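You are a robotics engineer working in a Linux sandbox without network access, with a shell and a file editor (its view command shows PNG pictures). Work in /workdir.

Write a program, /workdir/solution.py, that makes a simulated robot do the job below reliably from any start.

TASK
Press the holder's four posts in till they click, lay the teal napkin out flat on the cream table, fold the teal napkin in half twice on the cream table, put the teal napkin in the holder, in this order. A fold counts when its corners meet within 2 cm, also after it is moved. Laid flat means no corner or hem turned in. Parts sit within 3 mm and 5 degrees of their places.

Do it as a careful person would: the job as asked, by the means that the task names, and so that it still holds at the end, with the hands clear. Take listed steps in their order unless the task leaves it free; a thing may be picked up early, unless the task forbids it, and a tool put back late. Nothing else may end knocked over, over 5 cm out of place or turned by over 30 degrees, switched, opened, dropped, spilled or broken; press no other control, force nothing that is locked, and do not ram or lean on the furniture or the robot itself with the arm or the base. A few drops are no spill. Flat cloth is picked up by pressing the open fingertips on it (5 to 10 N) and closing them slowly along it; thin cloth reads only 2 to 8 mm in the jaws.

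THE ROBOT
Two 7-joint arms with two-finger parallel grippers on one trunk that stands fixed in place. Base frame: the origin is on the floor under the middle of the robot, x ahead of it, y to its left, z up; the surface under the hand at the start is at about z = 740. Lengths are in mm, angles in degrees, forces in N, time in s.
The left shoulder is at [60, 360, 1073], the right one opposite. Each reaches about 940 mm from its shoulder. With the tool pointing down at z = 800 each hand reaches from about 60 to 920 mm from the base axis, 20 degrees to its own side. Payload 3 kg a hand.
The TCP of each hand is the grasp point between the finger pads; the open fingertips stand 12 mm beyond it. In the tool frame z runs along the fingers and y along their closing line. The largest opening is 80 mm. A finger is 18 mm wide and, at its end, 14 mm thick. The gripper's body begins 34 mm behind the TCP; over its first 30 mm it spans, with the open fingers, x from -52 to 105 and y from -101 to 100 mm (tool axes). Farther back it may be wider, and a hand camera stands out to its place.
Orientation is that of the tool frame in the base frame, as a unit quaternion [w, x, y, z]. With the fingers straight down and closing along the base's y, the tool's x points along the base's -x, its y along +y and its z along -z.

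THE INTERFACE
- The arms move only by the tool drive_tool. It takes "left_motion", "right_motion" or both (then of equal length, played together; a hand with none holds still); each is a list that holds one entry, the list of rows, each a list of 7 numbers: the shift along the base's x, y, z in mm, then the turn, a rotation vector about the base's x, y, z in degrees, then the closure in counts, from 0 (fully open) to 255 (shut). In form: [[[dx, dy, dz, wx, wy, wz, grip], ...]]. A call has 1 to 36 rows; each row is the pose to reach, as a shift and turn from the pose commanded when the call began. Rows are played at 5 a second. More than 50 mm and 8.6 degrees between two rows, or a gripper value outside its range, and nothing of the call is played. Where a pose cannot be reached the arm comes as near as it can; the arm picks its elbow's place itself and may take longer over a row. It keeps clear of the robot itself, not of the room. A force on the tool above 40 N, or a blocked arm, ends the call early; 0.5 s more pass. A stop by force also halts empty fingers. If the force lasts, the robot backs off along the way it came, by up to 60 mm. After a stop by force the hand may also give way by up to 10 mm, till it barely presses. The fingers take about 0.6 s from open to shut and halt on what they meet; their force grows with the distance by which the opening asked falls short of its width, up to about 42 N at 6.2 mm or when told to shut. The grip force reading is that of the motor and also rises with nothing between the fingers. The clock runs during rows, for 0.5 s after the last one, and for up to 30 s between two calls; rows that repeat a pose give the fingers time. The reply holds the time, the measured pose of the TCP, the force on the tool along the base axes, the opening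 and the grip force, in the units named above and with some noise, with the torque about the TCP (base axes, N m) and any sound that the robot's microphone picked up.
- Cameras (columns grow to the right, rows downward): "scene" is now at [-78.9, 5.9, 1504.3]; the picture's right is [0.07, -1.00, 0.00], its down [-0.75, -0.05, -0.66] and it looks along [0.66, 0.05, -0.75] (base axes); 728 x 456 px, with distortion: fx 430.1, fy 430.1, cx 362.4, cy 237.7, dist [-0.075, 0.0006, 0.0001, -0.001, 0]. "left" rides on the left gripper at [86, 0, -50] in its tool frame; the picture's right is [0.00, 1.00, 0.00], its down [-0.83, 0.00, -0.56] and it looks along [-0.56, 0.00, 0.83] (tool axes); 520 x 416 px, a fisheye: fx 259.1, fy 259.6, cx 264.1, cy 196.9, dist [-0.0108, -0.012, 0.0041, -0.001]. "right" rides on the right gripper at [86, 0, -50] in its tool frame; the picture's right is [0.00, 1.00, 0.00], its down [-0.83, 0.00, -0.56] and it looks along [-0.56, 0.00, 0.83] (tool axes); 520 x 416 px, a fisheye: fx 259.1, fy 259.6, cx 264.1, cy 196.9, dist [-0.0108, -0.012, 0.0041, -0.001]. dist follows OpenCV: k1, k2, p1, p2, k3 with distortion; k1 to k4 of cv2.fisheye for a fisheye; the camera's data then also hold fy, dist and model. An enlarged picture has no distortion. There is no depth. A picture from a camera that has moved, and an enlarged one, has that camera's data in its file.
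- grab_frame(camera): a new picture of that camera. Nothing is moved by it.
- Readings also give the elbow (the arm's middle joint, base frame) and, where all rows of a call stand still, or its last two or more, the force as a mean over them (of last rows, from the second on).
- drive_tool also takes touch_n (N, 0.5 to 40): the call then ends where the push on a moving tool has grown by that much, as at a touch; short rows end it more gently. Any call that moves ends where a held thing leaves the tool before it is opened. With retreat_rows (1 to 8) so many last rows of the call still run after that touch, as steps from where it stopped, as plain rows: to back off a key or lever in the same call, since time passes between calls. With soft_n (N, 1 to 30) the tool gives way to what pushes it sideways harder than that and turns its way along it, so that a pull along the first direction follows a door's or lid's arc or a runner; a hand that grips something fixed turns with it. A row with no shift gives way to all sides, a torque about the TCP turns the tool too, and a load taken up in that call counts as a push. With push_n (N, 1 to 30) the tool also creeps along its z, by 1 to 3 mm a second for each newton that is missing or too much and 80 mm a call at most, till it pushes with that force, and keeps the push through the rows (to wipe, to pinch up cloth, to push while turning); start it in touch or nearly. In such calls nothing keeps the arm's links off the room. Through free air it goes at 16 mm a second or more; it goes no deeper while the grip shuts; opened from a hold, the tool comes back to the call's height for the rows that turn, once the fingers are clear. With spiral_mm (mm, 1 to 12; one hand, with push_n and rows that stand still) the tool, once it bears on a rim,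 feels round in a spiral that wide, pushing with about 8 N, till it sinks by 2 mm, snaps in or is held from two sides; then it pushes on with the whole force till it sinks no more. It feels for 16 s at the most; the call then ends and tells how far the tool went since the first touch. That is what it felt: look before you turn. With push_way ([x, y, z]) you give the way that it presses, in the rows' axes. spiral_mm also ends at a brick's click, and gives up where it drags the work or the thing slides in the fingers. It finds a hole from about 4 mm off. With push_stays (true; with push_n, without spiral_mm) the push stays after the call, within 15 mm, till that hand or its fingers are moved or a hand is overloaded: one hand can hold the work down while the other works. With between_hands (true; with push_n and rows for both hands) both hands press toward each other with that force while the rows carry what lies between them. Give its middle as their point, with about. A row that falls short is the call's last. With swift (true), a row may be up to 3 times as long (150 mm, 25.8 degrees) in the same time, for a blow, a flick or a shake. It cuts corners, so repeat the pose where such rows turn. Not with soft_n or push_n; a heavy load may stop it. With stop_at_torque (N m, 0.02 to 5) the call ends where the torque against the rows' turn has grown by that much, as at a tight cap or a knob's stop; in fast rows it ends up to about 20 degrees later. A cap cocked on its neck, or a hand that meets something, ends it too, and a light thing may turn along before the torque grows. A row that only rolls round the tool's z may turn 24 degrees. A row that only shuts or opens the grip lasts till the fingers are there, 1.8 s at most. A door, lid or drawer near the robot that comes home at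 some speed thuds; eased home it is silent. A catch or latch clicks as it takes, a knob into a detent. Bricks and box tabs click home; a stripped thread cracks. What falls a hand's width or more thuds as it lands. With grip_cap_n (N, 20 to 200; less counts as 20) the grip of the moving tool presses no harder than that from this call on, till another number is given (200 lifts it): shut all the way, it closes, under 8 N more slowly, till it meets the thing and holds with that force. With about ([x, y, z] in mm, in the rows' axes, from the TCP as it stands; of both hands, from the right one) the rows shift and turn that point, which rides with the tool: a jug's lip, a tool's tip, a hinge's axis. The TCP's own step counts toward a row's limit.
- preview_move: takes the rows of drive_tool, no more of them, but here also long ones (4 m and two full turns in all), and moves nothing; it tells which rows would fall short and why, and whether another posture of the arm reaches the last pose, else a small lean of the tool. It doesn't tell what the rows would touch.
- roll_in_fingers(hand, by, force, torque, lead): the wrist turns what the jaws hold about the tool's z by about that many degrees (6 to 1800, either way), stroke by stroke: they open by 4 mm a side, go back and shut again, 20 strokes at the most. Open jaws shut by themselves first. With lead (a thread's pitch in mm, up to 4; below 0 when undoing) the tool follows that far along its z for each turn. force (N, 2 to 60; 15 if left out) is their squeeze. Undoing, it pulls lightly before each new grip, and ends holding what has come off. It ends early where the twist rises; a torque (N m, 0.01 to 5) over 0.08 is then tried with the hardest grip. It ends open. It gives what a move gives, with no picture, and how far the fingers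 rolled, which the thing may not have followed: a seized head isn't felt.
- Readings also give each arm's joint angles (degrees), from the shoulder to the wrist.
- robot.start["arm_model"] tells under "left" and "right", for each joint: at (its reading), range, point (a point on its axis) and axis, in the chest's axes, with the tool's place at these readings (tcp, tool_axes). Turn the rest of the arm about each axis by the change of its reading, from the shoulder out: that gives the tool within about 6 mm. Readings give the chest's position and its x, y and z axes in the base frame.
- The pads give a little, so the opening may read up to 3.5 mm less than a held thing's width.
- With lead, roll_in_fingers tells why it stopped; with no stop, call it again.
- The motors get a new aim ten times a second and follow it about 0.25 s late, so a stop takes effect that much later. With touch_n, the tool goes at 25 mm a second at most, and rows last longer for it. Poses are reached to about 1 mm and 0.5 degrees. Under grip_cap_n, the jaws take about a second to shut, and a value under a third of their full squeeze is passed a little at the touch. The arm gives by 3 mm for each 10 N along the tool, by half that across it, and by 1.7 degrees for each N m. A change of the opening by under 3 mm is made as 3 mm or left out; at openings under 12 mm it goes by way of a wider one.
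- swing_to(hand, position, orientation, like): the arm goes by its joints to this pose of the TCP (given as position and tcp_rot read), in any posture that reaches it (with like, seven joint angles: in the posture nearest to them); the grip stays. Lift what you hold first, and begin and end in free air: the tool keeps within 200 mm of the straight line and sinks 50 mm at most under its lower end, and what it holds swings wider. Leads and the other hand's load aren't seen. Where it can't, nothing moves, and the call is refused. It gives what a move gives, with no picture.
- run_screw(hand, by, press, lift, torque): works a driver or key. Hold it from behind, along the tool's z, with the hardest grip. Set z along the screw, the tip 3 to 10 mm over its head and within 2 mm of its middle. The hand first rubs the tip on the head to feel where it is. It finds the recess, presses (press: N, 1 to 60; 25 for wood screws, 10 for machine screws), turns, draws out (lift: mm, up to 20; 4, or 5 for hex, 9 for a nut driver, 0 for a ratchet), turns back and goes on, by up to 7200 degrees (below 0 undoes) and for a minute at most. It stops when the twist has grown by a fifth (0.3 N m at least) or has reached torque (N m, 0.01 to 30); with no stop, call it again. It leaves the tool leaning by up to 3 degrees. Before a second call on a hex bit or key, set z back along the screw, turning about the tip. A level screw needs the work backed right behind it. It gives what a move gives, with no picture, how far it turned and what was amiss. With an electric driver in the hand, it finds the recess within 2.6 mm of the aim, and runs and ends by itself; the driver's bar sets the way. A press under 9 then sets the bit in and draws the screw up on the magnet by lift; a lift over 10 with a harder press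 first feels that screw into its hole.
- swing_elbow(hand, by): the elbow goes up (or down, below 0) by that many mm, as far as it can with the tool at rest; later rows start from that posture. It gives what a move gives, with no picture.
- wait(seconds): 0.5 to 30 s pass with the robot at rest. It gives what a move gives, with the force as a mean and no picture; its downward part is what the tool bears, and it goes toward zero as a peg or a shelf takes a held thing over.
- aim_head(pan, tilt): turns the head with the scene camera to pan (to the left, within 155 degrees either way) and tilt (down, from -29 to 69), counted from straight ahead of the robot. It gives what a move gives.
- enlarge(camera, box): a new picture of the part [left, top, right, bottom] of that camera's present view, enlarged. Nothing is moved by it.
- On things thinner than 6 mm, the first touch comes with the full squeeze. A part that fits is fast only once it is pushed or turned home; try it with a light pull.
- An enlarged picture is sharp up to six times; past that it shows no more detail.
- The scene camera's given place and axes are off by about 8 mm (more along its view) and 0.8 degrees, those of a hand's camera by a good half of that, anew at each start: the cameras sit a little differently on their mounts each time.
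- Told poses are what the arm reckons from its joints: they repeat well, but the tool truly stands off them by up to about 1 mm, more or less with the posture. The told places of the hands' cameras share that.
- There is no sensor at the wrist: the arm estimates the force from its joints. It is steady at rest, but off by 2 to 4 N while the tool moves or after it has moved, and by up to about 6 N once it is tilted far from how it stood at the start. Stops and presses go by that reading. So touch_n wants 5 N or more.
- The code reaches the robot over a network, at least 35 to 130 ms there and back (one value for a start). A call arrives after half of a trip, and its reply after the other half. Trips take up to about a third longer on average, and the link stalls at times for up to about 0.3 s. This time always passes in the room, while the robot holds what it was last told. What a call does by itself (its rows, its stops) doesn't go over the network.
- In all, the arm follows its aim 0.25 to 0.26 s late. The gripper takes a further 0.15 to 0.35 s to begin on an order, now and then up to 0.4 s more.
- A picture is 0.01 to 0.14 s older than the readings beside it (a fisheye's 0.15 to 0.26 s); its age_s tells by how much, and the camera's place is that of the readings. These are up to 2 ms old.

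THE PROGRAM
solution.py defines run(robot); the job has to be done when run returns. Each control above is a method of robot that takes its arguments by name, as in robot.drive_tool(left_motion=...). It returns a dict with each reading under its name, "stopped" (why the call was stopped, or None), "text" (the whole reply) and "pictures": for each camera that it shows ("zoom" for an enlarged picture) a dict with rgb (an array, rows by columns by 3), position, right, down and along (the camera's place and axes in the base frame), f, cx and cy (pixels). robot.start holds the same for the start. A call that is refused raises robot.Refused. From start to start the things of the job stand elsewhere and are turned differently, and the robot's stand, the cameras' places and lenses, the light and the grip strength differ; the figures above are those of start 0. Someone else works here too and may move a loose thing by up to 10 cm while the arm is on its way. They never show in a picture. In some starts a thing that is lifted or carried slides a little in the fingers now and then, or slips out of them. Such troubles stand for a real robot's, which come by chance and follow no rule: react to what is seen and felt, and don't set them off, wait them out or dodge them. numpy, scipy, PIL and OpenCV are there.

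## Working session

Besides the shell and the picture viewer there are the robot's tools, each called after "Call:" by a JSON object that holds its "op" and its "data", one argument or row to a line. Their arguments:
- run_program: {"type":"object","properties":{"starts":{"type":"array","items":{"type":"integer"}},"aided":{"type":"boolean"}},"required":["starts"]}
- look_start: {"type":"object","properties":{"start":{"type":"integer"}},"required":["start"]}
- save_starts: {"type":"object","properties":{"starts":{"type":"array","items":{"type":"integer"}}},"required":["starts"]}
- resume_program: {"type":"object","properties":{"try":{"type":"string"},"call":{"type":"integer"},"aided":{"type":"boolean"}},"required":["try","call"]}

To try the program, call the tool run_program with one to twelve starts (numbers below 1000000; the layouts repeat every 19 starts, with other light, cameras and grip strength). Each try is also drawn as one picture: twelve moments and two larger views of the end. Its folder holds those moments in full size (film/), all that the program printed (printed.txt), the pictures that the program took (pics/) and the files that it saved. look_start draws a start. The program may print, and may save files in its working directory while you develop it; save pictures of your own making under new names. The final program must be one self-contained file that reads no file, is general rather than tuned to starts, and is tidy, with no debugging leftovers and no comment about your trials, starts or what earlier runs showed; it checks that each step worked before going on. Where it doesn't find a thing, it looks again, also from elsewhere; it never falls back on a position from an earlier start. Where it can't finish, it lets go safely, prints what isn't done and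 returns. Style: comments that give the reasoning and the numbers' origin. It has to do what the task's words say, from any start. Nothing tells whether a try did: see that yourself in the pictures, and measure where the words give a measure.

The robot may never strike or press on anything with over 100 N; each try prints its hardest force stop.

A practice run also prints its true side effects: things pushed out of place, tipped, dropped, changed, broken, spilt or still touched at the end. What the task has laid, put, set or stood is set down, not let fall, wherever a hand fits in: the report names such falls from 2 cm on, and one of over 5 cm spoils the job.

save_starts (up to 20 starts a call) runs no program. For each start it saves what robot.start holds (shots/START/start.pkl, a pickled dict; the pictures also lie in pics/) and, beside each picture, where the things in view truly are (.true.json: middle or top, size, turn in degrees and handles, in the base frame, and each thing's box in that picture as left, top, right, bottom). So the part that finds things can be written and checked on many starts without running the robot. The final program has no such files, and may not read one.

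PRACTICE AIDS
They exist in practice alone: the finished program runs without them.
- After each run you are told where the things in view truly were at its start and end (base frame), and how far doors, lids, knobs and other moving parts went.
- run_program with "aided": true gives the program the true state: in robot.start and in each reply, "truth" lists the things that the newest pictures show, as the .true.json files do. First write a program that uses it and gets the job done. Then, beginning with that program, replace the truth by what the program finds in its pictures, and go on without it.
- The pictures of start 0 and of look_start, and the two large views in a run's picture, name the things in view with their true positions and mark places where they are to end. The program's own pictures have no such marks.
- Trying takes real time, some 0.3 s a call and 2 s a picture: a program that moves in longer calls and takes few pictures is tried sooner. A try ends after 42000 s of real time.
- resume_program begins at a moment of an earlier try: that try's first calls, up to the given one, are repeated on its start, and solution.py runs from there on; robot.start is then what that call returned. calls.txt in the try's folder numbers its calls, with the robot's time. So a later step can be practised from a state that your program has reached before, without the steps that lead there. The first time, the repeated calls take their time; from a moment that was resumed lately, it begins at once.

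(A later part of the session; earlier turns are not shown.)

```bash
cd /workdir; cat src/f_cloth.py
```

```text
# ---- Handling cloth ----

PINCH_JAWS = 44.0           # narrower jaws raise no ridge in a cloth this stiff
PINCH_PUSH = 7.0            # the task gives 5 to 10 N
HOLDING = 0.9               # one layer reads about 1.8 in the jaws, empty ones up to 0.7
TOUCH_Z = TABLE_Z + TIP     # the TCP with the fingertips on the table
OVER_POSTS = 835.0          # the TCP with the fingertips 10 mm over a post
# A brush, as (way out from a corner's tip, fingertips over the table): low to draw out a ruck,
# then higher to turn a standing flap of 16 mm over by its tip, and down on that flap.
BRUSH = ((-52, 4.5), (-26, 4.5), (-12, 9), (6, 9), (6, 1.5))


class Pinch:
    """Where open jaws come down on the cloth, and the angle across which they close, give or take `slack`.

    The hand shifts by `sweep` as they close; at half the jaws' width one finger stands still and the other rakes.
    With no push, they close just over the cloth, round something that stands up from it.
    """

    def __init__(self, place, angle, jaws=PINCH_JAWS, sweep=(0.0, 0.0), slack=0, push=PINCH_PUSH, tilts=(0, 12, -15, 22, -28)):
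        self.place, self.angle, self.jaws, self.slack, self.push = np.array(place), angle, jaws, slack, push
        self.sweep, self.tilts = np.array(sweep), tilts


class Hold:
    """The hands that hold the cloth, moving as one body; its angle is square to the line between them."""

    def __init__(self, poses, angle=0.0):
        places = [poses[hand].p[:2] for hand in HANDS if hand in poses]
        self.middle, self.gap = np.mean(places, 0), dist(places[0], places[-1])
        self.angle = wrap(angle_of(places[0] - places[-1]) - 90) if len(poses) == 2 else angle
        self.yaws = {hand: pose.yaw - self.angle for hand, pose in poses.items()}
        # Hands that stand close keep their lean along that line, which holds their wrists apart.
        self.splays = {hand: pose.lean @ heading(self.angle + 90) if 0 < self.gap < 220 else 0.0 for hand, pose in poses.items()}

    def poses(self, middle, z, angle):
        """The hands' poses there, leaning along that angle as little as their reach allows; or None."""
        ahead = heading(angle)
        for lean in (0, 8, -8, 16, -16, 24, -24, 32, 40, 48, 56):
            poses = {hand: Pose(at(middle + SIDE[hand] * self.gap / 2 * left_of(ahead), z), yaw + angle,
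                                lean * ahead + self.splays[hand] * left_of(ahead))
                     for hand, yaw in self.yaws.items()}
            if all(reaches(hand, pose) for hand, pose in poses.items()):
                return poses
        return None

    def lift_way(self, middle, z, angle):
        """Up by 200 mm at the most, and on in an even turn to that place."""
        low = min(z, TOUCH_Z + 200)
        return [self.poses(self.middle + t * (middle - self.middle), low + t * (z - low),
                           self.angle + t * (angle - self.angle)) for t in np.linspace(0, 1, 5)]


class Hands:
    """Pinches, carries and lets go of the napkin."""

    def __init__(self, room):
        self.room, self.rig = room, room.rig
        self.pinches = {}

    # -- planning --

    @staticmethod
    def footprint(pose):
        """The outline of the hand's body from above."""
        return cv2.convexHull(np.vstack([pose.p + HAND_BODY @ pose.rot.T, pose.p])[:, :2].astype(np.float32))

    def apart(self, poses):
        """Whether the hands keep 15 mm between them."""
        outlines = [self.footprint(pose) for pose in poses]
        return all(cv2.pointPolygonTest(one, tuple(map(float, p)), True) < -15
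                   for one, other in itertools.permutations(outlines, 2)
                   for t in (0, 0.25, 0.5, 0.75) for p in (other + t * (np.roll(other, 1, 0) - other))[:, 0])

    def stances(self, hand, pinch):
        """(cost, pose) of the best ways in which a hand can make that pinch."""
        out = []
        for turn in range(-pinch.slack, pinch.slack + 1, 30):
            for half in range(-2, 3):
                yaw = wrap(pinch.angle, 180) + turn + 180 * half
                poses = (tilted(at(pinch.place, self.room.level_at(pinch.place) + dip(tilt)), yaw, tilt)
                         for tilt in pinch.tilts)
                # With the wrist nearly straight the arm misjudges its push, by as much as 60 N.
                pose = next((pose for pose in poses if self.room.clear(hand, pose, pinch.jaws)
                             and (wrist_bend(hand, pose) > 20 or not pinch.push)), None)
                if pose is not None:
                    out.append((0.3 * abs(turn) + abs(pose.tilt) + 0.1 * abs(yaw - bearing(hand, pinch.place)), pose))
        return sorted(out, key=lambda option: option[0])[:7]

    def approach(self, poses):
        """The way to over those poses; the wrists do their turning while the hands are still far apart."""
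        def between(hand, along, turned):
            start, end = self.rig.pose(hand), poses[hand].at_height(TRAVEL_Z + 30)
            turn = start.blend(end, turned)
            return Pose(start.blend(end, along).p, turn.yaw, turn.lean)

        return [{hand: between(hand, *shares) for hand in poses} for shares in ((0.3, 0.5), (0.6, 1), (1, 1))]

    def plan(self, pinches, route):
        """The best poses for {hand: pinch} from which `route` finds the hold a clear way; or None."""
        options = itertools.product(*(self.stances(hand, pinch) for hand, pinch in pinches.items()))
        previews = 0
        for option in sorted(options, key=lambda option: sum(cost for cost, _ in option)):
            poses = {hand: pose for hand, (_, pose) in zip(pinches, option)}
            way = self.apart(poses.values()) and route(Hold(poses))
            if way and all(way) and all(self.room.clear(hand, pose, 0.0) for stop in way for hand, pose in stop.items()):
                if self.rig.can_follow(self.approach(poses) + [poses] + way):
                    return poses
                previews += 1
                if previews == 3:
                    break
        return None

    # -- moving --

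    def holds(self, hand):
        return self.rig.width(hand) > HOLDING

    def poses(self, hands=None):
        return {hand: self.rig.pose(hand) for hand in hands or self.pinches}

    def shift(self, by, hands=None, **options):
        return self.rig.go({hand: pose.moved(by) for hand, pose in self.poses(hands).items()}, **options)

    def hover(self, pinches, poses):
        """Takes the open hands to over their poses; False if they didn't get there."""
        self.pinches = pinches
        jaws = max(pinch.jaws for pinch in pinches.values())
        way = self.approach(poses)
        self.rig.follow({h: [stop[h] for stop in way] + [pose.at_height(TRAVEL_Z)] for h, pose in poses.items()},
                        speed=225, opening=jaws, rest=1)
        for hand in poses:
            self.room.mind_elbow(hand)
        return all(dist(self.rig.pose(h).p, pose.at_height(TRAVEL_Z).p) < 8 for h, pose in poses.items())

    def descend(self, poses, jaws=None):
        """Comes down to those poses; from a post's height on by touch, since things may have been moved."""
        self.rig.go({h: pose.at_height(max(min(self.rig.pose(h).p[2], OVER_POSTS), pose.p[2] + 20)) for h, pose in poses.items()},
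                    speed=150, opening=jaws)
        self.rig.go(poses, speed=40, touch_n=12)

    def press(self, force, hands):
        """Lets the hands creep down till they push with that force."""
        for _ in range(5):
            self.rig.play({h: [(self.rig.pose(h), self.rig.opening[h])] * 5 for h in hands}, push_n=force, push_way=STRAIGHT_DOWN)
            if min(self.rig.force(hand)[2] for hand in hands) > 0.7 * force:
                break

    def work_jaws(self, opening, shifts, rows, **options):
        """Takes the jaws evenly to an opening while each hand of {hand: shift} shifts level."""
        steps = np.r_[np.linspace(0, 1, rows + 1)[1:], 1, 1]
        self.rig.play({h: [(pose.moved(at(t * shifts[h], 0)), (1 - t) * self.rig.opening[h] + t * opening) for t in steps]
                       for h, pose in self.poses(shifts).items()}, **options)

    def pinch(self, poses, jaws=None):
        """From above, presses the fingers on the cloth, closes them and lifts a little; True if all hold."""
        push = max(pinch.push for pinch in self.pinches.values())
        self.descend({h: pose.moved((10 if push else 7) * UP) for h, pose in poses.items()}, jaws)
        if push:
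            self.press(push, poses)
        off = [(self.rig.pose(h).p - poses[h].p) for h in poses]; f = [self.rig.force(h)[2] for h in poses]  # DEV
        self.work_jaws(0.0, {h: self.pinches[h].sweep for h in poses}, 8,
                       **(dict(push_n=push, push_way=STRAIGHT_DOWN) if push else {}))
        self.shift(15 * UP, poses, speed=60)
        log("  pinch", *poses.values(), "off", *off, "F", np.array(f), "w", [self.rig.width(h) for h in poses], "t", self.rig.now["time_s"])  # DEV
        return all(map(self.holds, poses))

    def carry(self, way, speed, rest=1):
        """Takes the hands through a list of {hand: pose}; True if they get to its end and still hold.

        A call ends early where a hand loses its hold or an elbow has to dodge, so it goes on from there.
        """
        way = list(filter(None, way))
        for _ in range(4):
            way = [self.poses()] + way
            reply = self.rig.follow({h: [poses[h] for poses in way[1:]] for h in self.pinches}, speed, rest=rest)
            now = self.poses()
            if all(dist(now[h].p, way[-1][h].p) < 8 for h in now):
                return all(map(self.holds, now))
            log("  short", now, [l for l in reply["text"].splitlines() if "out of reach" in l])  # DEV
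            if "blocked" in str(reply["stopped"]):
                self.rig.raise_elbow("left")
            elif max(np.linalg.norm(self.rig.force(hand)) for hand in now) > 25:
                break
            detours = [sum(dist(a[h].p, now[h].p) + dist(now[h].p, b[h].p) - dist(a[h].p, b[h].p) for h in now)
                       for a, b in zip(way, way[1:])]
            way = way[int(np.argmin(detours)) + 1:]
        return False

    def draw_taut(self, most, ease):
        """Parts the hands slowly till the cloth pulls, and eases off, or till they are `most` apart."""
        hold = Hold(self.poses())

        def part(by, **options):
            way = at(left_of(heading(hold.angle)) * by / 2, 0)
            return self.rig.go({h: pose.moved(SIDE[h] * way) for h, pose in self.poses().items()}, **options)

        if len(self.pinches) == 2 and hold.gap < most and part(most - hold.gap, speed=14, touch_n=6)["stopped"]:
            f = [self.rig.force(h)[1] for h in HANDS]  # DEV
            part(-ease, speed=40)
            log("  taut", round(hold.gap), round(Hold(self.poses()).gap), np.array(f), np.array([self.rig.force(h)[1] for h in HANDS]))  # DEV

    def set_down(self):
        """Where a carry has ended early, takes the cloth down to the middle of the lane."""
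        if any(self.holds(h) and pose.p[2] > self.room.level_at(pose.p) + TIP + 40 for h, pose in self.poses().items()):
            hold = Hold(self.poses())
            log("  set down", self.poses())  # DEV
            high = max(TRAVEL_Z, *(pose.p[2] for pose in self.poses().values()))
            spot = np.array([self.room.table[0] - 20, self.room.lane])
            self.carry([hold.poses(hold.middle, high, hold.angle), hold.poses(spot - [60, 0], high, hold.angle / 2),
                        hold.poses(spot, OVER_POSTS, 0)], 120)
            if all(pose.p[2] < OVER_POSTS + 10 for pose in self.poses().values()):
                self.descend({h: pose.at_height(TOUCH_Z + 14) for h, pose in self.poses().items()})

    def let_go(self, shifts=None):
        """Opens the jaws and rises."""
        self.set_down()
        self.work_jaws(max(pinch.jaws for pinch in self.pinches.values()),
                       shifts or {h: -pinch.sweep for h, pinch in self.pinches.items()}, 6)
        self.shift(40 * UP, speed=80)
        self.rig.go({h: pose.at_height(max(pose.p[2], TRAVEL_Z + 55)) for h, pose in self.poses().items()})

    def heap_aside(self, outline, avoid):
        """Lifts the napkin by a pinch near its middle, but off the places to avoid, and heaps it on open table."""
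        spot = self.room.open_spot(130.0)

        def route(hold):
            return [hold.poses(place, TOUCH_Z + z, 0) for place, z in
                    ((hold.middle, 150), (hold.middle, 350), (spot - [50, 0], 350), (spot, 150), (spot + [40, 0], 25))]

        places = [place for place in Chart(outline.middle, 120.0, 20.0).grid(0)[..., :2].reshape(-1, 2)
                  if outline.depth(place) > 20 and all(dist(place, other) > 45 for other in avoid)]
        for place, hand in itertools.product(sorted(places, key=lambda place: dist(place, outline.middle)), HANDS):
            pinches = {hand: Pinch(place, 0, 56.0, slack=90)}
            poses = self.plan(pinches, route)
            if poses:
                if self.hover(pinches, poses) and self.pinch(poses):
                    self.carry(route(Hold(self.poses())), 120)
                return self.let_go()

    def stroke(self, place, out):
        """(hand, poses) of a brush outward over a corner, begun with the camera over that corner; or None."""
        strokes = []
        for hand, tilt, turn in itertools.product(HANDS, (0, 12, -15, -28), range(-180, 181, 30)):
            way = [tilted(at(place + step * out, TABLE_Z + dip(tilt) + gap), bearing(hand, place) + turn, tilt)
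                   for step, gap in BRUSH]
            if all(self.room.clear(hand, pose, 0.0) for pose in (way[0], way[-1])) and reaches(hand, way[0].at_height(TRAVEL_Z + 55)):
                cost = abs(tilt) + 15 * heading(way[0].yaw) @ out + 0.05 * abs(turn) - 10 * SIDE[hand] * out[1]
                strokes.append((cost, hand, way))
        return min(strokes, key=lambda stroke: stroke[0])[1:] if strokes else None

    def brush(self, hand, way):
        """Makes that stroke with shut fingers, and rests on the corner, since a crease gives slowly."""
        self.descend({hand: way[0]}, 0.0)
        self.rig.follow({hand: way[1:]}, speed=25, rest=8, touch_n=12)
        self.shift(25 * UP, [hand], speed=80)
```

```bash
cd /workdir; cat src/g_napkin.py
```

```text
# ---- Steps 2 to 4: the napkin ----

WIDEST_HOLD = 340.0     # two corners of a hem are held about 310 apart
FOLD_HANG = 170.0       # how deep a half hangs under the fingertips, less what is in the jaws
TEAL_AREA = (NAPKIN - LINE) ** 2
POINTED = 28.5          # between the bluntness of an open corner and that of one turned in
NEAT, PASSABLE, ASKEW = 12.0, 17.0, 50.0
NEAREST_X = 310.0       # the hands fold up no closer to the trunk


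class Napkin:
    """Lays the napkin flat, folds it twice and puts it in the holder."""

    def __init__(self, room):
        self.room, self.rig, self.hands = room, room.rig, Hands(room)
        self.near = room.table[0] - TABLE_SIZE[0] / 2
        self.laid = None    # where the hands last let go, and the way they were going
        self.rim = 0.0      # how much of the pale line shows along the last crease
        self.chance = np.random.default_rng(0)

    def clear_lane(self):
        """Slides the holder to the table's right edge; the work is done between it and the block."""
        room = self.room
        room.slide_holder(np.array([np.clip(room.holder[0], self.near + 150, 660),
                                    room.table[1] - TABLE_SIZE[1] / 2 + 142, 90 * round(room.holder[2] / 90)]), 15.0, 8.0)
        room.refind_block()
        right = placed(rectangle(HOLDER_SIDE, HOLDER_SIDE), room.holder)[:, 1].max()
        left = placed(rectangle(*BLOCK_SIZE), room.block)[:, 1].min()
        room.lane = min(right + 280, max((right + left) / 2, left - 225))
        log("lane", round(self.room.lane), "near", round(self.near), "between", round(right), round(left)); dump_state(room)  # DEV

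    def see(self, tag="", level=TABLE_Z + 2):
        """The napkin's outline from the head, which turns if it has to search."""
        room = self.room
        room.park()
        for aim in HEAD_AIMS:
            view, cream = room.look_from(aim), room.cream["scene"]
            rough = Outline(view, cream, room.table, level)
            if rough.found:
                low, high = rough.points.min(0) - 60, rough.points.max(0) + 60
                view = self.rig.enlarge(view, [(x, y, level) for x in (low[0], high[0]) for y in (low[1], high[1])])
                outline = Outline(view, cream, room.table, level)
                if outline.found:
                    keep(room, tag, view); log("SEE", tag, outline.box.round(), round(outline.length), round(outline.width), "fill", round(outline.fill, 3), "cell", round(outline.least_cell, 2), "area", round(outline.area / 1000), "C", sum(t.true for t in outline.tips), told(self.rig), "t", round(self.rig.now["time_s"]))  # DEV
                    return outline
        raise Trouble("the napkin is not to be seen")

    def sight(self, outline, pinches, poses):
        """Hovers and returns each hand's (view, shift of the cloth from the outline); None if that fails."""
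        if not self.hands.hover(pinches, poses):
            log("  hover failed", self.hands.poses())  # DEV
            return None
        sights = {}
        for hand, pinch in pinches.items():
            view = self.room.look(hand)
            shift, agreement = outline.shift_to(view, self.room.cream[hand], pinch.place)
            keep(self.room, "hover", view, hand); log("  shift", hand, shift, round(agreement, 2))  # DEV
            if agreement < 0.5:     # it has been moved; cloth that is in its place scores 0.8 and more
                return None
            sights[hand] = view, shift
        # Closer than 150 mm the arms dodge each other, and the left one meets the wall: so the hands keep their gap.
        hold = Hold(poses)
        if 0 < hold.gap < 175:
            line = left_of(heading(hold.angle))
            mean = np.mean([shift @ line for _, shift in sights.values()])
            sights = {hand: (view, shift + (mean - shift @ line) * line) for hand, (view, shift) in sights.items()}
        return sights

    def lay_way(self, hold, end, angle, length, hang, way=1):
        """The way that lifts a cloth of that length, which hangs `hang` deep, and lays it down behind the hands.

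        They stop at `end`. Where the reach allows, the hem first touches on a slope of 1 in 3, so it trails and
        cannot tuck under; from then on the hands go ahead faster than they sink, which draws the cloth straight.
        """
        ahead = way * heading(angle)
        for lead in (125, 90, 60, 35, 10):
            start = end - (length + lead) * ahead
            if start[0] > NEAREST_X and hold.poses(start, TOUCH_Z + hang + 35, angle):
                break
        marks = ((length + lead, hang + 5), (length - 25, hang - 50), (55, 32), (22, 9), (0, 8))
        return (hold.lift_way(start, TOUCH_Z + hang + 35, angle),
                [hold.poses(end - back * ahead, TOUCH_Z + z, angle) for back, z in marks])

    # -- laying it flat --

    def open_corner(self, place, out):
        """Brushes out the corner near that place; returns where it is, and whether it then ends in a point."""
        room, found = self.room, None
        for brushed in (False, True):
            stroke = self.hands.stroke(place, out)
            if stroke is None:
                break
            hand, way = stroke
            room.park([OTHER[hand]])
            room.travel(hand, way[0].at_height(TRAVEL_Z), rest=1)
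            view = room.look(hand)
            found = find_corner(view, room.cream[hand], place, out)
            keep(room, "corner", view, hand); log("  corner", hand, place.astype(int), found and (found[0].astype(int), found[1]), corner_truth(self.rig, view, place))  # DEV
            if found is None:
                break
            way, place = [pose.moved(at(found[0] - place, 0)) for pose in way], found[0]
            if not brushed and all(room.clear(hand, pose, 0.0) for pose in way):
                room.travel(hand, way[0].at_height(TRAVEL_Z))
                self.hands.brush(hand, way)
        return place, found is not None and found[1] < POINTED

    def trailed(self, place):
        """How far behind the hands a place lay when they last let go."""
        return 0.0 if self.laid is None else (self.laid[0] - place) @ self.laid[1]

    def lay_flat(self):
        """Takes the napkin up and lays it down till it lies flat, and returns its outline."""
        tucks, by_hem = 0, False
        for _ in range(20):
            outline = self.see("s0")
            if outline.area > 0.72 * TEAL_AREA and outline.fill > 0.83:
                # Corners that were held by their tips may have turned under; a brush would set that crease.
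                every = by_hem or outline.least_cell > 0.78 and outline.area > 0.96 * TEAL_AREA
                corners = [self.open_corner(tip.place, out) for tip, out in sorted(outline.corners(), key=lambda c: c[1][1])
                           if tip.opening < 135 and (every or self.trailed(tip.place) > 190)]
                blunt = [place for place, pointed in corners if not pointed]
                outline = self.see("s0b")
                # A hem turned in leaves its cells under 0.7; ridges left by the fingers take them to 0.72 at worst.
                if (len(corners) == 4 and not blunt and outline.least_cell > 0.7 and outline.fill > 0.935
                        and outline.area > 0.955 * TEAL_AREA):
                    log('FLAT')  # DEV
                    return outline
                for tip in outline.tips:
                    tip.blunt = any(dist(tip.place, place) < 45 for place in blunt)
                tucks += outline.area > 0.85 * TEAL_AREA and any(self.trailed(place) > 190 for place in blunt)
                log(" blunt", [b.astype(int) for b in blunt], "tucks", tucks)  # DEV
            for _, pinches, angle, way in self.moves(outline):
                by_hem = any(next(iter(pinches.values())).sweep)
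                # A corner that stays turned in after hanging free is creased under; face down, it can be brushed open.
                flip = tucks >= (1 if by_hem else 3)
                if self.spread(outline, pinches, angle, -way if flip else way):
                    log(" flipped" * flip)  # DEV
                    tucks, by_hem = (0, False) if flip else (tucks, by_hem)
                    break
            else:
                raise Trouble("no part of the napkin can be reached")
        raise Trouble("the napkin would not lie flat")

    def tip_worth(self, tip):
        """How likely a tip is one of the napkin's corners; they hang lowest, so they trail when it is laid down."""
        if tip.blunt:
            return 0.0
        return ((3.0 if tip.true else np.interp(tip.opening, (60, 100, 140), (1.6, 1.0, 0.2)))
                + np.interp(self.trailed(tip.place), (70, 220), (0, 2)))

    def pair_worth(self, outline, a, b):
        """How likely two tips are the ends of one hem; from those the napkin hangs flat."""
        span, line = dist(a.place, b.place), unit(b.place - a.place)
        worth = self.tip_worth(a) + self.tip_worth(b) + np.interp(span, (150, 340, 390, 430), (0, 1.5, 1.5, -3))
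        # Between opposite corners the outline is much longer than a hem.
        worth += np.interp(abs(wrap(a.along - b.along, outline.girth)), (400, 480), (0, -5))
        # A true corner's hems run off at 135 degrees to its way out.
        return worth + sum(np.interp(tip.out @ way, (-0.96, -0.86, -0.5, -0.2), (-2, 1.5, 1.5, 0))
                           for tip, way in ((a, line), (b, -line)) if tip.true)

    def tip_pinch(self, tip):
        """A blunt tip may be a corner that is turned in; the pinch keeps behind that, or it would set the crease."""
        depth = 48 if tip.blunt else 28 if tip.true else np.interp(tip.opening, (100, 115), (28, 48))
        return Pinch(tip.place - depth * tip.out, angle_of(tip.out) + 90, slack=60)

    def hem_pinches(self, left, right, inward):
        """Each hand rakes its corner along the hem, so that nothing is left beyond the fingers to turn over."""
        along = unit(left.place - right.place)
        return {hand: Pinch(tip.place - SIDE[hand] * (PINCH_JAWS / 2 + 3) * along + 4 * inward,
                            angle_of(inward), sweep=-SIDE[hand] * along * PINCH_JAWS / 2)
                for hand, tip in (("left", left), ("right", right))}

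    def moves(self, outline):
        """(worth, pinches, angle, way) of the ways to take the napkin up and lay it down more open.

        An edge is drawn the way it faces, so the cloth doesn't turn over in the fingers.
        """
        moves = []
        for left, right in itertools.permutations(outline.tips, 2):
            span, angle = dist(left.place, right.place), wrap(angle_of(left.place - right.place) - 90)
            pinches = {"left": self.tip_pinch(left), "right": self.tip_pinch(right)}
            # The arms need more room when one hand is behind the other, and most with the right one ahead.
            if dist(*(pinch.place for pinch in pinches.values())) < np.interp(angle, (-60, -30, 35, 60), (260, 165, 165, 210)):
                continue
            if -60 < angle < 100:
                worth = self.pair_worth(outline, left, right) - abs(angle) / 50
                way = 1 if ((left.place + right.place) / 2 - outline.middle) @ heading(angle) > 0 else -1
                moves.append((worth, pinches, 0, way))
                if (300 < span < 385 and outline.area > 0.63 * TEAL_AREA
                        and all(tip.opening < 122 and not tip.blunt for tip in (left, right))):
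                    moves.append((worth + 3, self.hem_pinches(left, right, -way * heading(angle)), 0, way))
        for tip, hand, angle in itertools.product(outline.tips, HANDS, (-35, -15)):
            moves.append((self.tip_worth(tip) - 1.5 - angle / 70, {hand: self.tip_pinch(tip)}, angle, 1))
        # Some chance keeps a move that achieved nothing from coming again and again.
        return sorted(moves, key=lambda move: -move[0] - 0.6 * self.chance.random())

    def spread(self, outline, pinches, angle, way):
        """Takes the napkin up by those pinches, draws it taut and lays it down; False if no way is found."""
        hands = self.hands
        size = (350.0, 320.0) if len(pinches) == 2 else (450.0, 420.0)
        end = np.array([max(780, self.near + 400) if way > 0 else max(400, self.near + 20), self.room.lane])
        end[1] += 200 * heading(angle)[1]

        def route(hold):
            lift = self.lay_way(hold, end, angle, *size, way)[0]
            hold.gap = hold.gap and max(hold.gap, 290.0 if any(pinches["left"].sweep) else WIDEST_HOLD)
            return lift + self.lay_way(hold, end, angle, *size, way)[1]

        poses = hands.plan(pinches, route)
        if poses is None:
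            return False
        log(" move", "hem" if any(next(iter(pinches.values())).sweep) else "tips", way, {h: p.place.astype(int) for h, p in pinches.items()})  # DEV
        sights = self.sight(outline, pinches, poses)
        if sights is None:
            return True
        poses = {hand: pose.moved(at(sights[hand][1], 0)) for hand, pose in poses.items()}
        hands.pinch(poses)
        for hand, pose in poses.items():
            deeper = pose.moved(at(12 * unit(outline.middle - pose.p[:2]), 0))
            if not hands.holds(hand) and self.room.clear(hand, deeper, 56.0):
                hands.pinch({hand: deeper}, 56.0)
        if all(map(hands.holds, poses)):
            if hands.carry(route(Hold(hands.poses()))[:5], 200):
                hands.draw_taut(WIDEST_HOLD, 8.0)
            log("  hang", round(Hold(hands.poses()).gap), [self.rig.width(h) for h in poses], told(self.rig))  # DEV
            hands.carry(self.lay_way(Hold(hands.poses()), end, angle, *size, way)[1], 150)
            self.laid = end, way * heading(angle)
        hands.let_go()
        return True

    # -- folding --

    def fold(self, outline, across, insets, jaws, middle, angle):
        """Halves the napkin: both hands pinch the crease and lift it, so the halves hang together, and lay it down.

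        `across` is about the direction square to the crease. The folded cloth comes to lie round `middle`,
        with the crease toward `angle`. False if nothing was moved.
        """
        hands = self.hands
        ahead = outline.side(across)[0]
        along, reach = outline.side(across + 90)

        def route(hold):
            return sum(self.lay_way(hold, middle + 73 * heading(angle), angle, NAPKIN / 2 - 5, FOLD_HANG), [])

        for inset in insets:
            pinches = {hand: Pinch(outline.box[:2] + SIDE[hand] * (reach - inset[hand]) * along, angle_of(along), jaws, push=9)
                       for hand in HANDS}
            poses = hands.plan(pinches, route)
            if poses and (inset is insets[-1] or not any(pose.tilt for pose in poses.values())):
                break
        sights = poses and self.sight(outline, pinches, poses)
        if not sights:
            log("  no fold", poses)  # DEV
            return False
        # The napkin's middle runs along one edge of its middle line: the edge toward the bordered hem.
        offset = LINE / 2 * outline.bordered_way(ahead)
        for hand, (view, shift) in sights.items():
            place = pinches[hand].place + shift
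            line = find_line(view, self.room.cream[hand], place - SIDE[hand] * 10 * along, ahead)
            place = place + offset + (0 if line is None else (line - place) @ ahead * ahead)
            poses[hand] = poses[hand].moved(at(place - pinches[hand].place, 0))
        self.rim = 6.0 if offset @ heading(Hold(poses).angle) > 0 else 0.0
        log("  centring", centring(self.rig, poses, ahead, offset))  # DEV
        hands.pinch(poses)
        self.lay_folded(route, jaws, angle, 110)
        return True

    def lay_folded(self, route, jaws, angle, speed):
        """Lifts the pinched crease and lays the cloth down along a route."""
        hands = self.hands
        if all(map(hands.holds, HANDS)):
            way = route(Hold(hands.poses()))
            hands.carry(way[:5], 120, rest=4)
            for h in HANDS: keep(self.room, "hang", self.rig.look(h), h)  # DEV
            log("  hang", [self.rig.width(h) for h in HANDS], told(self.rig))  # DEV
            hands.carry(way[5:], speed)
        # The trailing fingers stand still as the jaws open, so the crease falls forward.
        hands.let_go(dict.fromkeys(HANDS, jaws / 2 * heading(angle)))

    def fold_first(self, outline):
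        """Lays the strip aslant: the hands can't stand behind each other as close as the second fold needs."""
        insets = [{"left": 18, "right": right} for right in (18, 32, 46, 60)]
        return self.fold(outline, 0, insets, 60.0, np.array([max(575, self.near + 215), self.room.lane - 20]), -50)

    def fold_second(self, outline):
        """Wider jaws, for the lower layer's ridge rises less than the upper one's."""
        inset = dict.fromkeys(HANDS, outline.width / 2 - 78)
        return self.fold(outline, outline.box[2], [inset], 72.0, np.array([575.0, 165.0]), 0)

    def strip_misfit(self, outline):
        """About how far the corners are from meeting: each half sticks out by half of it."""
        return max(abs(outline.length - 367), 2 * abs(outline.width - 187), 400 * (0.955 - outline.fill))

    def square_misfit(self, outline):
        return max(2 * abs(outline.length - 190), 2 * abs(outline.width - 183), 400 * (0.955 - outline.fill))

    def lay_strip_again(self, outline):
        self.lay_again(outline, np.array([max(575, self.near + 215), self.room.lane - 20]), -50, 160)

    def lay_square_again(self, outline):
        self.lay_again(outline, np.array([575.0, 165.0]), 0, 75)

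    # -- into the holder --

    def fetch_holder(self):
        """Slides the holder to where both hands reach it, to the right of the folded napkin."""
        room = self.room
        room.slide_holder(np.array([np.clip(room.holder[0], self.near + 150, 590), -140.0, 90 * round(room.holder[2] / 90)]))

    def take_crease(self, outline, facing, spacing, route, angle, speed):
        """Takes the folded napkin up by its crease, which stands up aslant, and lays it down along a route."""
        hands = self.hands
        out, reach = outline.side(facing)
        for jaws, depth, sweep, push in ((34.0, 9, 5, 0), (44.0, 7, 22, PINCH_PUSH)):
            log("  crease", jaws, depth, sweep, push, "rim", self.rim)  # DEV
            inward = (depth - self.rim) * -out
            pinches = {hand: Pinch(outline.box[:2] + reach * out + inward + SIDE[hand] * spacing * left_of(out),
                                   angle_of(out) + 90, jaws, -sweep * out, push=push) for hand in HANDS}
            poses = hands.plan(pinches, route)
            sights = poses and self.sight(outline, pinches, poses)
            if not sights:
                log("  no crease", poses)  # DEV
                return False
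            for hand, (view, shift) in sights.items():
                guess = pinches[hand].place - inward + shift
                edge = find_edge(view, self.room.cream[hand], guess, out)
                log("  edge", guess, edge)  # DEV
                poses[hand] = poses[hand].moved(at((guess if edge is None else edge) + inward - pinches[hand].place, 0))
            held = hands.pinch(poses)
            for h in HANDS: keep(self.room, "crease", self.rig.look(h), h)  # DEV
            self.lay_folded(route, jaws, angle, speed)
            if held:
                break
        return True

    def lay_again(self, outline, middle, angle, spacing):
        def route(hold):
            return sum(self.lay_way(hold, middle + 80 * heading(angle), angle, NAPKIN / 2 - 5, FOLD_HANG + 5), [])

        return self.take_crease(outline, angle, spacing, route, angle, 110)

    def load(self, outline):
        """Lays the napkin down between the posts; its hems come down just behind the nearest one."""
        holder = self.room.holder
        angle = wrap(holder[2], 90)
        hang = FOLD_HANG
        marks = ((-95, hang + 70), (-102, hang + 5), (-55, hang - 15), (0, 112), (60, 38), (85, 14))

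        def route(hold):
            lay = [hold.poses(holder[:2] + s * heading(angle), HOLDER_Z + TIP + z, angle) for s, z in marks]
            lift = hold.lift_way(holder[:2] + marks[0][0] * heading(angle), HOLDER_Z + TIP + marks[0][1], angle)
            return [hold.poses(hold.middle, HOLDER_Z + TIP + marks[0][1], hold.angle)] + [
                poses and {h: pose.at_height(HOLDER_Z + TIP + marks[0][1]) for h, pose in poses.items()} for poses in lift[1:]] + lay[1:]

        return self.take_crease(outline, 0, 76, route, angle, 70)

    def is_loaded(self, outline):
        own = (outline.points - self.room.holder[:2]) @ np.array([heading(self.room.holder[2]), heading(self.room.holder[2] + 90)]).T
        return np.abs(own).max() < 125 and outline.length < 205 and outline.width > 145 and outline.fill > 0.88

    def halve(self, outline, fold, lay_again, misfit):
        """Makes a fold and checks it; returns the folded napkin's outline, or None if it has come out wrong."""
        area = outline.area
        for _ in range(3):
            fold(outline)
            outline = self.see(fold.__name__)
            if outline.area < 0.92 * area:     # else the crease has not been got hold of
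                break
        for _ in range(2):
            log(" misfit", round(misfit(outline)))  # DEV
            if not NEAT < misfit(outline) < ASKEW:
                break
            lay_again(outline)
            outline = self.see("again")
        log(" misfit", round(misfit(outline)))  # DEV
        return outline if misfit(outline) < PASSABLE else None

    def put_in_holder(self):
        """True once the folded napkin is seen to lie between the posts."""
        for _ in range(3):
            self.fetch_holder()
            outline = self.see("fetched")
            if self.square_misfit(outline) > ASKEW:
                break
            self.load(outline)
            if self.is_loaded(self.see("loaded", HOLDER_Z + 6)):
                return True
        return False

    def run(self):
        """Where a step has failed its check, it all begins again with laying the napkin flat."""
        for _ in range(5):
            self.clear_lane()
            outline = self.halve(self.lay_flat(), self.fold_first, self.lay_strip_again, self.strip_misfit)
            outline = outline and self.halve(outline, self.fold_second, self.lay_square_again, self.square_misfit)
            if outline and self.put_in_holder():
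                return
        raise Trouble("the napkin is not folded and in the holder")
```

```bash
cd /workdir; cat src/c_room.py src/h_main.py src/zdev.py
```

```text
# ---- The work place ----

PARK = {"left": Pose([430.0, 380.0, 1250.0]), "right": Pose([430.0, -330.0, 1250.0])}  # out of the head's view
PARK_JOINTS = (0, -33, 0, 124, 0, 89, 0)
HEAD_AIMS = ((8, 44), (20, 52), (-8, 52), (8, 36))     # the first takes in the whole table
TRAVEL_Z = 890.0    # a carried post's foot then clears the other posts and the crumpled napkin (about 830)
POST_JAWS = 32.0    # leaves 9 mm a side round a post
HOLDER_GRIP_Z = 792.0   # the TCP at a seated post: the hand's body is then 13 mm over the others
# The hand's body with its camera, and the wrist above it (tool axes), from the robot's description.
HAND_BODY = np.array([[x, y, z] for x, y in ((-40, -101), (-40, 101), (40, 101), (110, 25), (110, -25), (40, -101))
                      for z in (-34, -100)] + [[-55, 0, -200], [55, 0, -200], [0, 55, -200], [0, -55, -200]], float)
HAND_BOXES = [((-40, -101, -100), (40, 101, -34)), ((-52, -30, -100), (110, 30, -34))]    # the same as two boxes


class Room:
    """What is known of the table and the rigid things on it, and safe ways round them."""

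    def __init__(self, robot):
        self.rig = Rig(robot)
        self.cream = {}
        self.table = self.holder = self.block = None
        self.seated = set()     # the holder's holes that have their posts
        self.in_block = []      # the block's seats that may hold a post
        self.lane = 0.0         # the y along which the napkin is worked
        self.home = None        # where the holder stood before it was slid anywhere

    # -- moving --

    def wall_gap(self, pose):
        """How far the hand stays inside the table's left, far and right edges, where walls and counter stand."""
        body = pose.p + HAND_BODY @ pose.rot.T
        u = heading(self.table[2])
        own = (body[:, :2] - self.table[:2]) @ np.array([u, left_of(u)]).T
        return min(TABLE_SIZE[0] / 2 - own[:, 0].max(), TABLE_SIZE[1] / 2 - np.abs(own[:, 1]).max())

    def leeway(self, pose, jaws):
        """How far hand and fingers stay from the standing posts and from the holder's and the block's rims.

        These all rise from the table, so where a pose is clear, the way straight down to it is clear too.
        """
        posts = [*placed(HOLES, self.holder)[list(self.seated)], *placed(SEATS, self.block)[list(set(self.in_block))]]
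        balls = [(*post, z, BALL_RADIUS) for post in posts
                 for z in np.linspace(HOLDER_Z, POST_FOOT_Z + POST_LENGTH - BALL_RADIUS, 7)]
        # The rims count from 4 mm under their tops, so that fingers may stand on those.
        boxes = placed(rectangle(HOLDER_SIDE, HOLDER_SIDE), self.holder), placed(rectangle(*BLOCK_SIZE), self.block)
        rims = np.vstack([np.linspace(box, np.roll(box, 1, 0), 30).reshape(-1, 2) for box in boxes])
        balls = np.vstack(balls + [np.c_[rims, np.tile([HOLDER_Z - 4, 0.0], (len(rims), 1))]])
        own = (balls[:, :3] - pose.p) @ pose.rot
        span = np.array([FINGER[0] / 2, jaws / 2 + FINGER[1] + 1])
        return min(np.min(np.linalg.norm(own - np.clip(own, low, high), axis=1) - balls[:, 3])
                   for low, high in HAND_BOXES + [(at(-span, -34), at(span, TIP))])

    def clear(self, hand, pose, jaws):
        """Whether a hand may stand there: within reach, its body off walls and table, and 3 mm off the rigid things."""
        return (reaches(hand, pose) and self.wall_gap(pose) > 0 and min(pose.p[2] + HAND_BODY @ pose.rot[2]) > TABLE_Z + 12
                and (pose.p[2] > TRAVEL_Z or self.leeway(pose, jaws) > 3))

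    def pose_at(self, hand, p, prefer=None, turns=range(-180, 181, 5), tilts=(0,), spare=0.0):
        """A pose at p that reach and walls allow, turned and tilted as little as may be; or None."""
        prefer = bearing(hand, p) if prefer is None else prefer
        for tilt in tilts:
            poses = [tilted(p, prefer + turn, tilt) for turn in turns]
            poses = [pose for pose in poses if reaches(hand, pose, spare) and self.wall_gap(pose) > -10]
            if poses:
                return min(poses, key=lambda pose: abs(pose.yaw - prefer) - 4 * min(self.wall_gap(pose), 10))
        return None

    def travel(self, hand, goal, height=TRAVEL_Z, **options):
        """Up, across and down to a pose. False if the hand was stopped or fell short."""
        start = self.rig.pose(hand)
        way = [goal]
        if goal.p[2] < height:
            way.insert(0, goal.at_height(height))
        if start.p[2] < height - 3:
            way.insert(0, start.at_height(height))
        if dist(start.p[:2], goal.p[:2]) < 25 and abs(start.yaw - goal.yaw) < 10:
            way = [goal]
        reply = self.rig.follow({hand: way}, **options)
        self.mind_elbow(hand)
        return not reply["stopped"] and dist(self.rig.pose(hand).p, goal.p) < 8

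    def mind_elbow(self, hand):
        """Untwists the left arm when its elbow, some 70 mm thick, strays toward the wall."""
        if hand == "left" and self.rig.now["left_elbow"][1] > self.table[1] + TABLE_SIZE[1] / 2 - 115:
            pose, joints = self.rig.pose(hand), list(self.rig.now["left_joint angles"])
            joints[0], joints[2] = -bearing(hand, pose.p), 0.0
            self.rig.swing(hand, pose, joints)

    def park(self, hands=HANDS):
        """Takes the hands out of the head's view; by the joints, which also resets the elbows."""
        away = {h: self.rig.pose(h) for h in hands if dist(self.rig.pose(h).p, PARK[h].p) > 10}
        # Such a swing may sink by 50 mm.
        low = {h: pose.at_height(TRAVEL_Z + 55) for h, pose in away.items() if pose.p[2] < TRAVEL_Z + 50}
        if low:
            self.rig.go(low)
        for hand in away:
            self.rig.swing(hand, PARK[hand], PARK_JOINTS)

    def settle(self, hand, goal):
        """Takes out the millimetre or two by which a long move ends off its goal."""
        for _ in range(3):
            if dist(self.rig.pose(hand).p, goal.p) > 0.5:
                self.rig.go({hand: goal}, rest=1)

    # -- looking --

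    def look_from(self, aim):
        """The head's view with that pan and tilt."""
        if dist(self.rig.now["head pan, tilt"], aim) > 1:
            self.rig.note(self.rig.robot.aim_head(pan=aim[0], tilt=aim[1]))
        return self.look("scene")

    def look_closely(self, outline):
        """An enlarged view from the head of that outline on the table."""
        return self.rig.enlarge(self.look("scene"), [at(p, TABLE_Z) for p in outline])

    def look(self, camera):
        view = self.rig.look(camera)
        if camera not in self.cream:
            # Before the table is found: the part ahead of the robot that any table it works at covers.
            area = (placed(rectangle(450, 750), (675, 75, 0)) if self.table is None
                    else placed(rectangle(*TABLE_SIZE), self.table))
            self.cream[camera] = cream_of(view, area)
        return view

    def find_things(self):
        """Table, holder and block from the head's camera, turning the head if one is missing."""
        for aim in HEAD_AIMS:
            view, cream = self.look_from(aim), self.cream["scene"]
            table = find_table(view, cream)
            holder = None if table is None else find_holder(view, cream, table)
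            block = None if holder is None else find_block(view, cream, table, holder)
            if block is not None:
                self.table, self.holder, self.block = table, holder, block
                return view
        raise Trouble("the table, the holder or the posts' block was not found")

    def survey(self):
        """Finds the things, and the cameras' mount errors from the holder's holes seen from several sides."""
        self.park()
        scene = self.find_things()
        sightings = []

        def sight(camera, view):
            holder = find_holder(view, self.cream[camera], self.table)
            if holder is not None:
                holder[2] = self.holder[2] + wrap(holder[2] - self.holder[2], 90)
                if dist(holder[:2], self.holder[:2]) < 60:
                    sightings.extend((camera, view.picture, k, view.project(at(place, HOLDER_Z)))
                                     for k, place in holes_in(view, holder).items())

        sight("scene", self.rig.enlarge(scene, [at(p, HOLDER_Z) for p in placed(rectangle(400, 400), self.holder)]))
        for hand in HANDS:
            away = heading(bearing(hand, self.holder))
            short = max(0.0, dist(self.holder[:2], SHOULDER[hand][:2]) - 720)
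            spot = self.holder[:2] - away * short
            spot[1] = max(spot[1], self.table[1] - TABLE_SIZE[1] / 2 + 150)
            for turn, z in ((40, 950), (-35, 1000), (-115, 1000)):
                self.travel(hand, Pose(at(spot, z), angle_of(away) + turn * SIDE[hand], away * min(short / 8, 15)), rest=1)
                sight(hand, self.look(hand))
            self.park([hand])
        if min(sum(s[0] == camera for s in sightings) for camera in self.rig.mount) < 3:
            return False
        mounts, holder = fit_mounts(sightings, self.holder)
        self.rig.mount.update(mounts)
        self.find_things()
        if dist(holder[:2], self.holder[:2]) < 8:
            self.holder = holder
        return True

    def refind_holder(self):
        """The holder's pose anew from the head, with its holes keeping their numbers."""
        self.park()
        for aim, loaded in itertools.product(HEAD_AIMS, (False, True)):
            holder = find_holder(self.look_from(aim), self.cream["scene"], self.table, loaded)
            if holder is not None:
                self.holder = np.r_[holder[:2], self.holder[2] + wrap(holder[2] - self.holder[2], 90)]
                return
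        raise Trouble("the holder is no longer to be seen")

    def refind_block(self):
        """The block's pose anew from the head, unless the closer look before still agrees with that."""
        self.park()
        block = find_block(self.look_from(HEAD_AIMS[0]), self.cream["scene"], self.table, self.holder)
        if block is not None and dist(block[:2], self.block[:2]) > 18:
            self.block = np.r_[block[:2], self.block[2] + wrap(block[2] - self.block[2], 180)]

    def grip_post(self, hand, pose, foot_z):
        """Shuts the jaws on the upright post near that pose, after a last look; False if it isn't there."""
        self.travel(hand, pose.at_height(foot_z + POST_LENGTH + 47), opening=POST_JAWS, rest=1)
        place, score = find_upright_post(self.look(hand), self.cream[hand], pose.p, foot_z, 16.0)
        if score < POST_SEEN:
            return False
        pose = Pose(at(place, pose.p[2]), pose.yaw, pose.lean)
        above = pose.at_height(foot_z + POST_LENGTH + TIP + 6)
        self.rig.go({hand: above})
        self.settle(hand, above)
        self.rig.go({hand: pose}, touch_n=8)
        if self.rig.pose(hand).p[2] < above.p[2] - 15:     # past the post's top, so it is between the fingers
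            self.settle(hand, pose)
            self.rig.set_jaws([hand], 0.0, rows=2)
        log("  grip", hand, pose, "w", self.rig.width(hand), "t", self.rig.now["time_s"])  # DEV
        if not self.holds_post(hand):
            self.let_go_post(hand)
        return self.holds_post(hand)

    def holds_post(self, hand):
        return abs(self.rig.width(hand) - 2 * POST_RADIUS) < 3.0

    def let_go_post(self, hand):
        self.rig.set_jaws([hand], POST_JAWS, rows=3)
        self.rig.go({hand: self.rig.pose(hand).at_height(TRAVEL_Z)}, speed=150)

    def slide_holder(self, goal, near=10.0, square=5.0):
        """Slides the holder by a seated post to within `near` mm and `square` degrees of a pose."""
        for _ in range(6):
            self.refind_holder()
            self.home = self.holder if self.home is None else self.home
            log("  slide: holder", self.holder, "goal", goal, devtruth(self.rig, "napkin holder"), "t", self.rig.now["time_s"])  # DEV
            if dist(self.holder[:2], goal[:2]) < near and abs(self.holder[2] - goal[2]) < square:
                return True
            move = next(filter(None, (self.holder_move(hand, self.holder + part * (goal - self.holder))
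                                      for part in (1.0, 0.5) for hand in HANDS[::-1])), None)
            if move is None:
                return False
            hand, start, end = move
            if self.grip_post(hand, start, POST_FOOT_Z):
                self.rig.go({hand: end}, speed=60)
                log("    slid", start, end, self.rig.force(hand), self.rig.now[hand + "_ft_torque"])  # DEV
                self.let_go_post(hand)
        return False

    def holder_move(self, hand, goal):
        """(hand, pose at a post, pose at that post's goal), or None.

        A round post turns in the jaws under about 0.25 N m, so the one is taken about which the
        table's friction has the least moment: in line with the shift, or off it to suit the turn.
        """
        shift, turn = goal[:2] - self.holder[:2], goal[2] - self.holder[2]
        spin = 103.0 ** 2 * math.radians(turn)      # friction acts 103 mm from such a square's middle on average

        def moment(k):
            arms = [placed(HOLES[k], pose) - pose[:2] for pose in (self.holder, goal)]
            return max(abs(spin - left_of(arm) @ shift) for arm in arms)

        for k in sorted(self.seated, key=moment):
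            here, there = (at(placed(HOLES[k], pose), HOLDER_GRIP_Z) for pose in (self.holder, goal))
            for swing in sorted(range(-100, 101, 10), key=abs):
                yaw = bearing(hand, here) + swing - turn / 2
                ends = Pose(here, yaw), Pose(there, yaw + turn)
                if all(reaches(hand, pose, 5.0) and self.wall_gap(pose) > 5 for pose in ends):
                    return (hand, *ends)
        return None

    def sight_block(self):
        """Takes the block's exact pose from close by, True if it could; if it has been moved, the head finds it again."""
        for _ in range(3):
            spot = at(self.block, 915.0)
            spot[1] = min(spot[1], self.table[1] + TABLE_SIZE[1] / 2 - 115)
            spot[:2] = within_reach("left", spot, 750.0)
            along = wrap(self.block[2], 180)
            pose = self.pose_at("left", spot, along, tilts=(0, -15))
            if pose is not None and self.travel("left", pose, rest=1):
                view, cream = self.look("left"), self.cream["left"]
                rough = find_block(view, cream, self.table, self.holder)
                if rough is not None:
                    rough[2] = self.block[2] + wrap(rough[2] - self.block[2], 180)
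                    exact = refine_block(view, cream, rough)
                    near = dist(rough[:2], self.block[:2]) < 40
                    self.block = rough if exact is None else exact
                    if exact is not None and near:
                        return True
                    continue
            self.refind_block()
        return False

    def teal_on_table(self, view, camera, chart):
        """The chart's cells where this view shows the napkin."""
        teal = view.sample(chart.grid(TABLE_Z + 1), tints(view, self.cream[camera]))[..., 0] < -0.15
        return teal & seen(view, chart.grid(TABLE_Z)) & chart.mask(placed(rectangle(*TABLE_SIZE), self.table))

    def level_at(self, p):
        """The height of what lies under a place: the holder's top or the table's."""
        outline = placed(rectangle(HOLDER_SIDE, HOLDER_SIDE), self.holder).astype(np.float32)
        return HOLDER_Z if cv2.pointPolygonTest(outline, (float(p[0]), float(p[1])), False) > 0 else TABLE_Z

    def open_spot(self, radius):
        """A place that both hands reach, with bare table for up to that radius round it."""
        chart = Chart(self.table, np.array([360.0, 510.0]), 5.0)
        bare = (chart.mask(placed(rectangle(*TABLE_SIZE), self.table))
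                & ~chart.mask(placed(rectangle(HOLDER_SIDE, HOLDER_SIDE), self.holder))
                & ~chart.mask(placed(rectangle(*BLOCK_SIZE), self.block))
                & ~self.teal_on_table(self.look("scene"), "scene", chart))
        space, places = ndimage.distance_transform_edt(bare) * chart.step, chart.grid(0)[..., :2]
        for hand in HANDS:
            span = np.linalg.norm(places - SHOULDER[hand][:2], axis=-1)
            space[(span > 740) | (span < 430)] = 0
        score = np.minimum(space, radius) - 0.02 * np.linalg.norm(places - self.holder[:2], axis=-1)
        return places[np.unravel_index(score.argmax(), score.shape)]


def within_reach(hand, p, radius):
    """The level place nearest to p that lies within that radius of the hand's shoulder."""
    out = np.asarray(p[:2]) - SHOULDER[hand][:2]
    return SHOULDER[hand][:2] + unit(out) * min(np.linalg.norm(out), radius)
# ---- The job ----

def run(robot):
    room = Room(robot)
    left_to_do = ["posts pressed in", "napkin laid flat, folded twice and put in the holder"]
    try:
        if not (room.survey() or room.survey()):
            raise Trouble("the holder's holes could not be made out")
        Posts(room).run()
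        left_to_do.pop(0)
        log("posts done", room.rig.now["time_s"])  # DEV
        Napkin(room).run()
        left_to_do.pop(0)
    except Trouble as trouble:
        print(f"Not done: {'; '.join(left_to_do)} ({trouble}).")
    if room.home is not None:
        room.slide_holder(room.home)
    room.park()
    Napkin(room).see("end", HOLDER_Z + 6)  # DEV
SAVED=[]
def nap(rig):
    t=rig.now.get('truth') or []; t=t['things'] if isinstance(t,dict) else t
    return next((x for x in t if x['name']=='teal napkin'),None)
def corners(rig):
    n=nap(rig); return None if n is None else np.array(n['own_corners'])
def keep(room,tag,v,camera='scene'):
    SAVED.append(dict(tag=tag,camera=camera,picture=v.picture,mount=room.rig.mount[camera],cream=room.cream[camera],truth=nap(room.rig),table=room.table,holder=room.holder,block=room.block))
    pickle.dump(SAVED,open('seen.pkl','wb'))
def dump_state(room):
    pickle.dump(dict(mount=room.rig.mount,cream=room.cream,table=room.table,holder=room.holder,block=room.block,home=room.home,lane=room.lane,seated=room.seated),open('state.pkl','wb'))
def restore(room):
    import base64
    s=pickle.loads(base64.b64decode(STATE)); room.rig.mount.update(s.pop('mount')); room.__dict__.update(s); dump_state(room)
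def told(rig):
    n=nap(rig)
    if n is None: return ''
    C=np.array(n['own_corners']); d=lambda i,j: round(dist(C[i],C[j]))
    return f"| open {n['lies_open']} top {n['top_z']:.0f} hems {d(0,1)} {d(1,2)} {d(2,3)} {d(3,0)} diag {d(0,2)} {d(1,3)} z {C[:,2].astype(int)}"
def centring(rig,poses,ahead,offset):
    C=corners(rig)
    if C is None: return ''
    C=C[:,:2]; s=C@ahead; lo,hi=C[s<s.mean()],C[s>=s.mean()]; a=left_of(ahead); out=[]
    for h,p in poses.items():
        f=lambda S: np.interp(p.p[:2]@a,*zip(*sorted((c@a,c@ahead) for c in S))) if np.ptp(S@a)>100 else (S@ahead).mean()
        out.append(round(float(p.p[:2]@ahead-(f(lo)+f(hi))/2),1))
    return out,'border ok' if (C[0]-C.mean(0))@offset>0 else 'BORDER WRONG'
HOLDERS=np.array([[604, -82], [653, -169], [452, -187], [489, -148], [570, -197], [602, -277], [557, -118], [490, -12], [662, -166], [627, -216], [660, -147], [669, -214], [530, -87], [694, -195], [519, -75], [468, -175], [546, -122], [789, -148], [729, -228]])
def K(room): return int(np.argmin(np.linalg.norm(HOLDERS-room.home[:2],axis=1)))
def corner_truth(rig,view,place):
    C=corners(rig)
    if C is None: return ''
    k=int(np.argmin(np.linalg.norm(C[:,:2]-place,axis=1))); out=unit(C[k,:2]-C[:,:2].mean(0))
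    return f"c{k} out {(C[k,:2]-place)@out:.0f} z {C[k,2]-740:.0f}"
```

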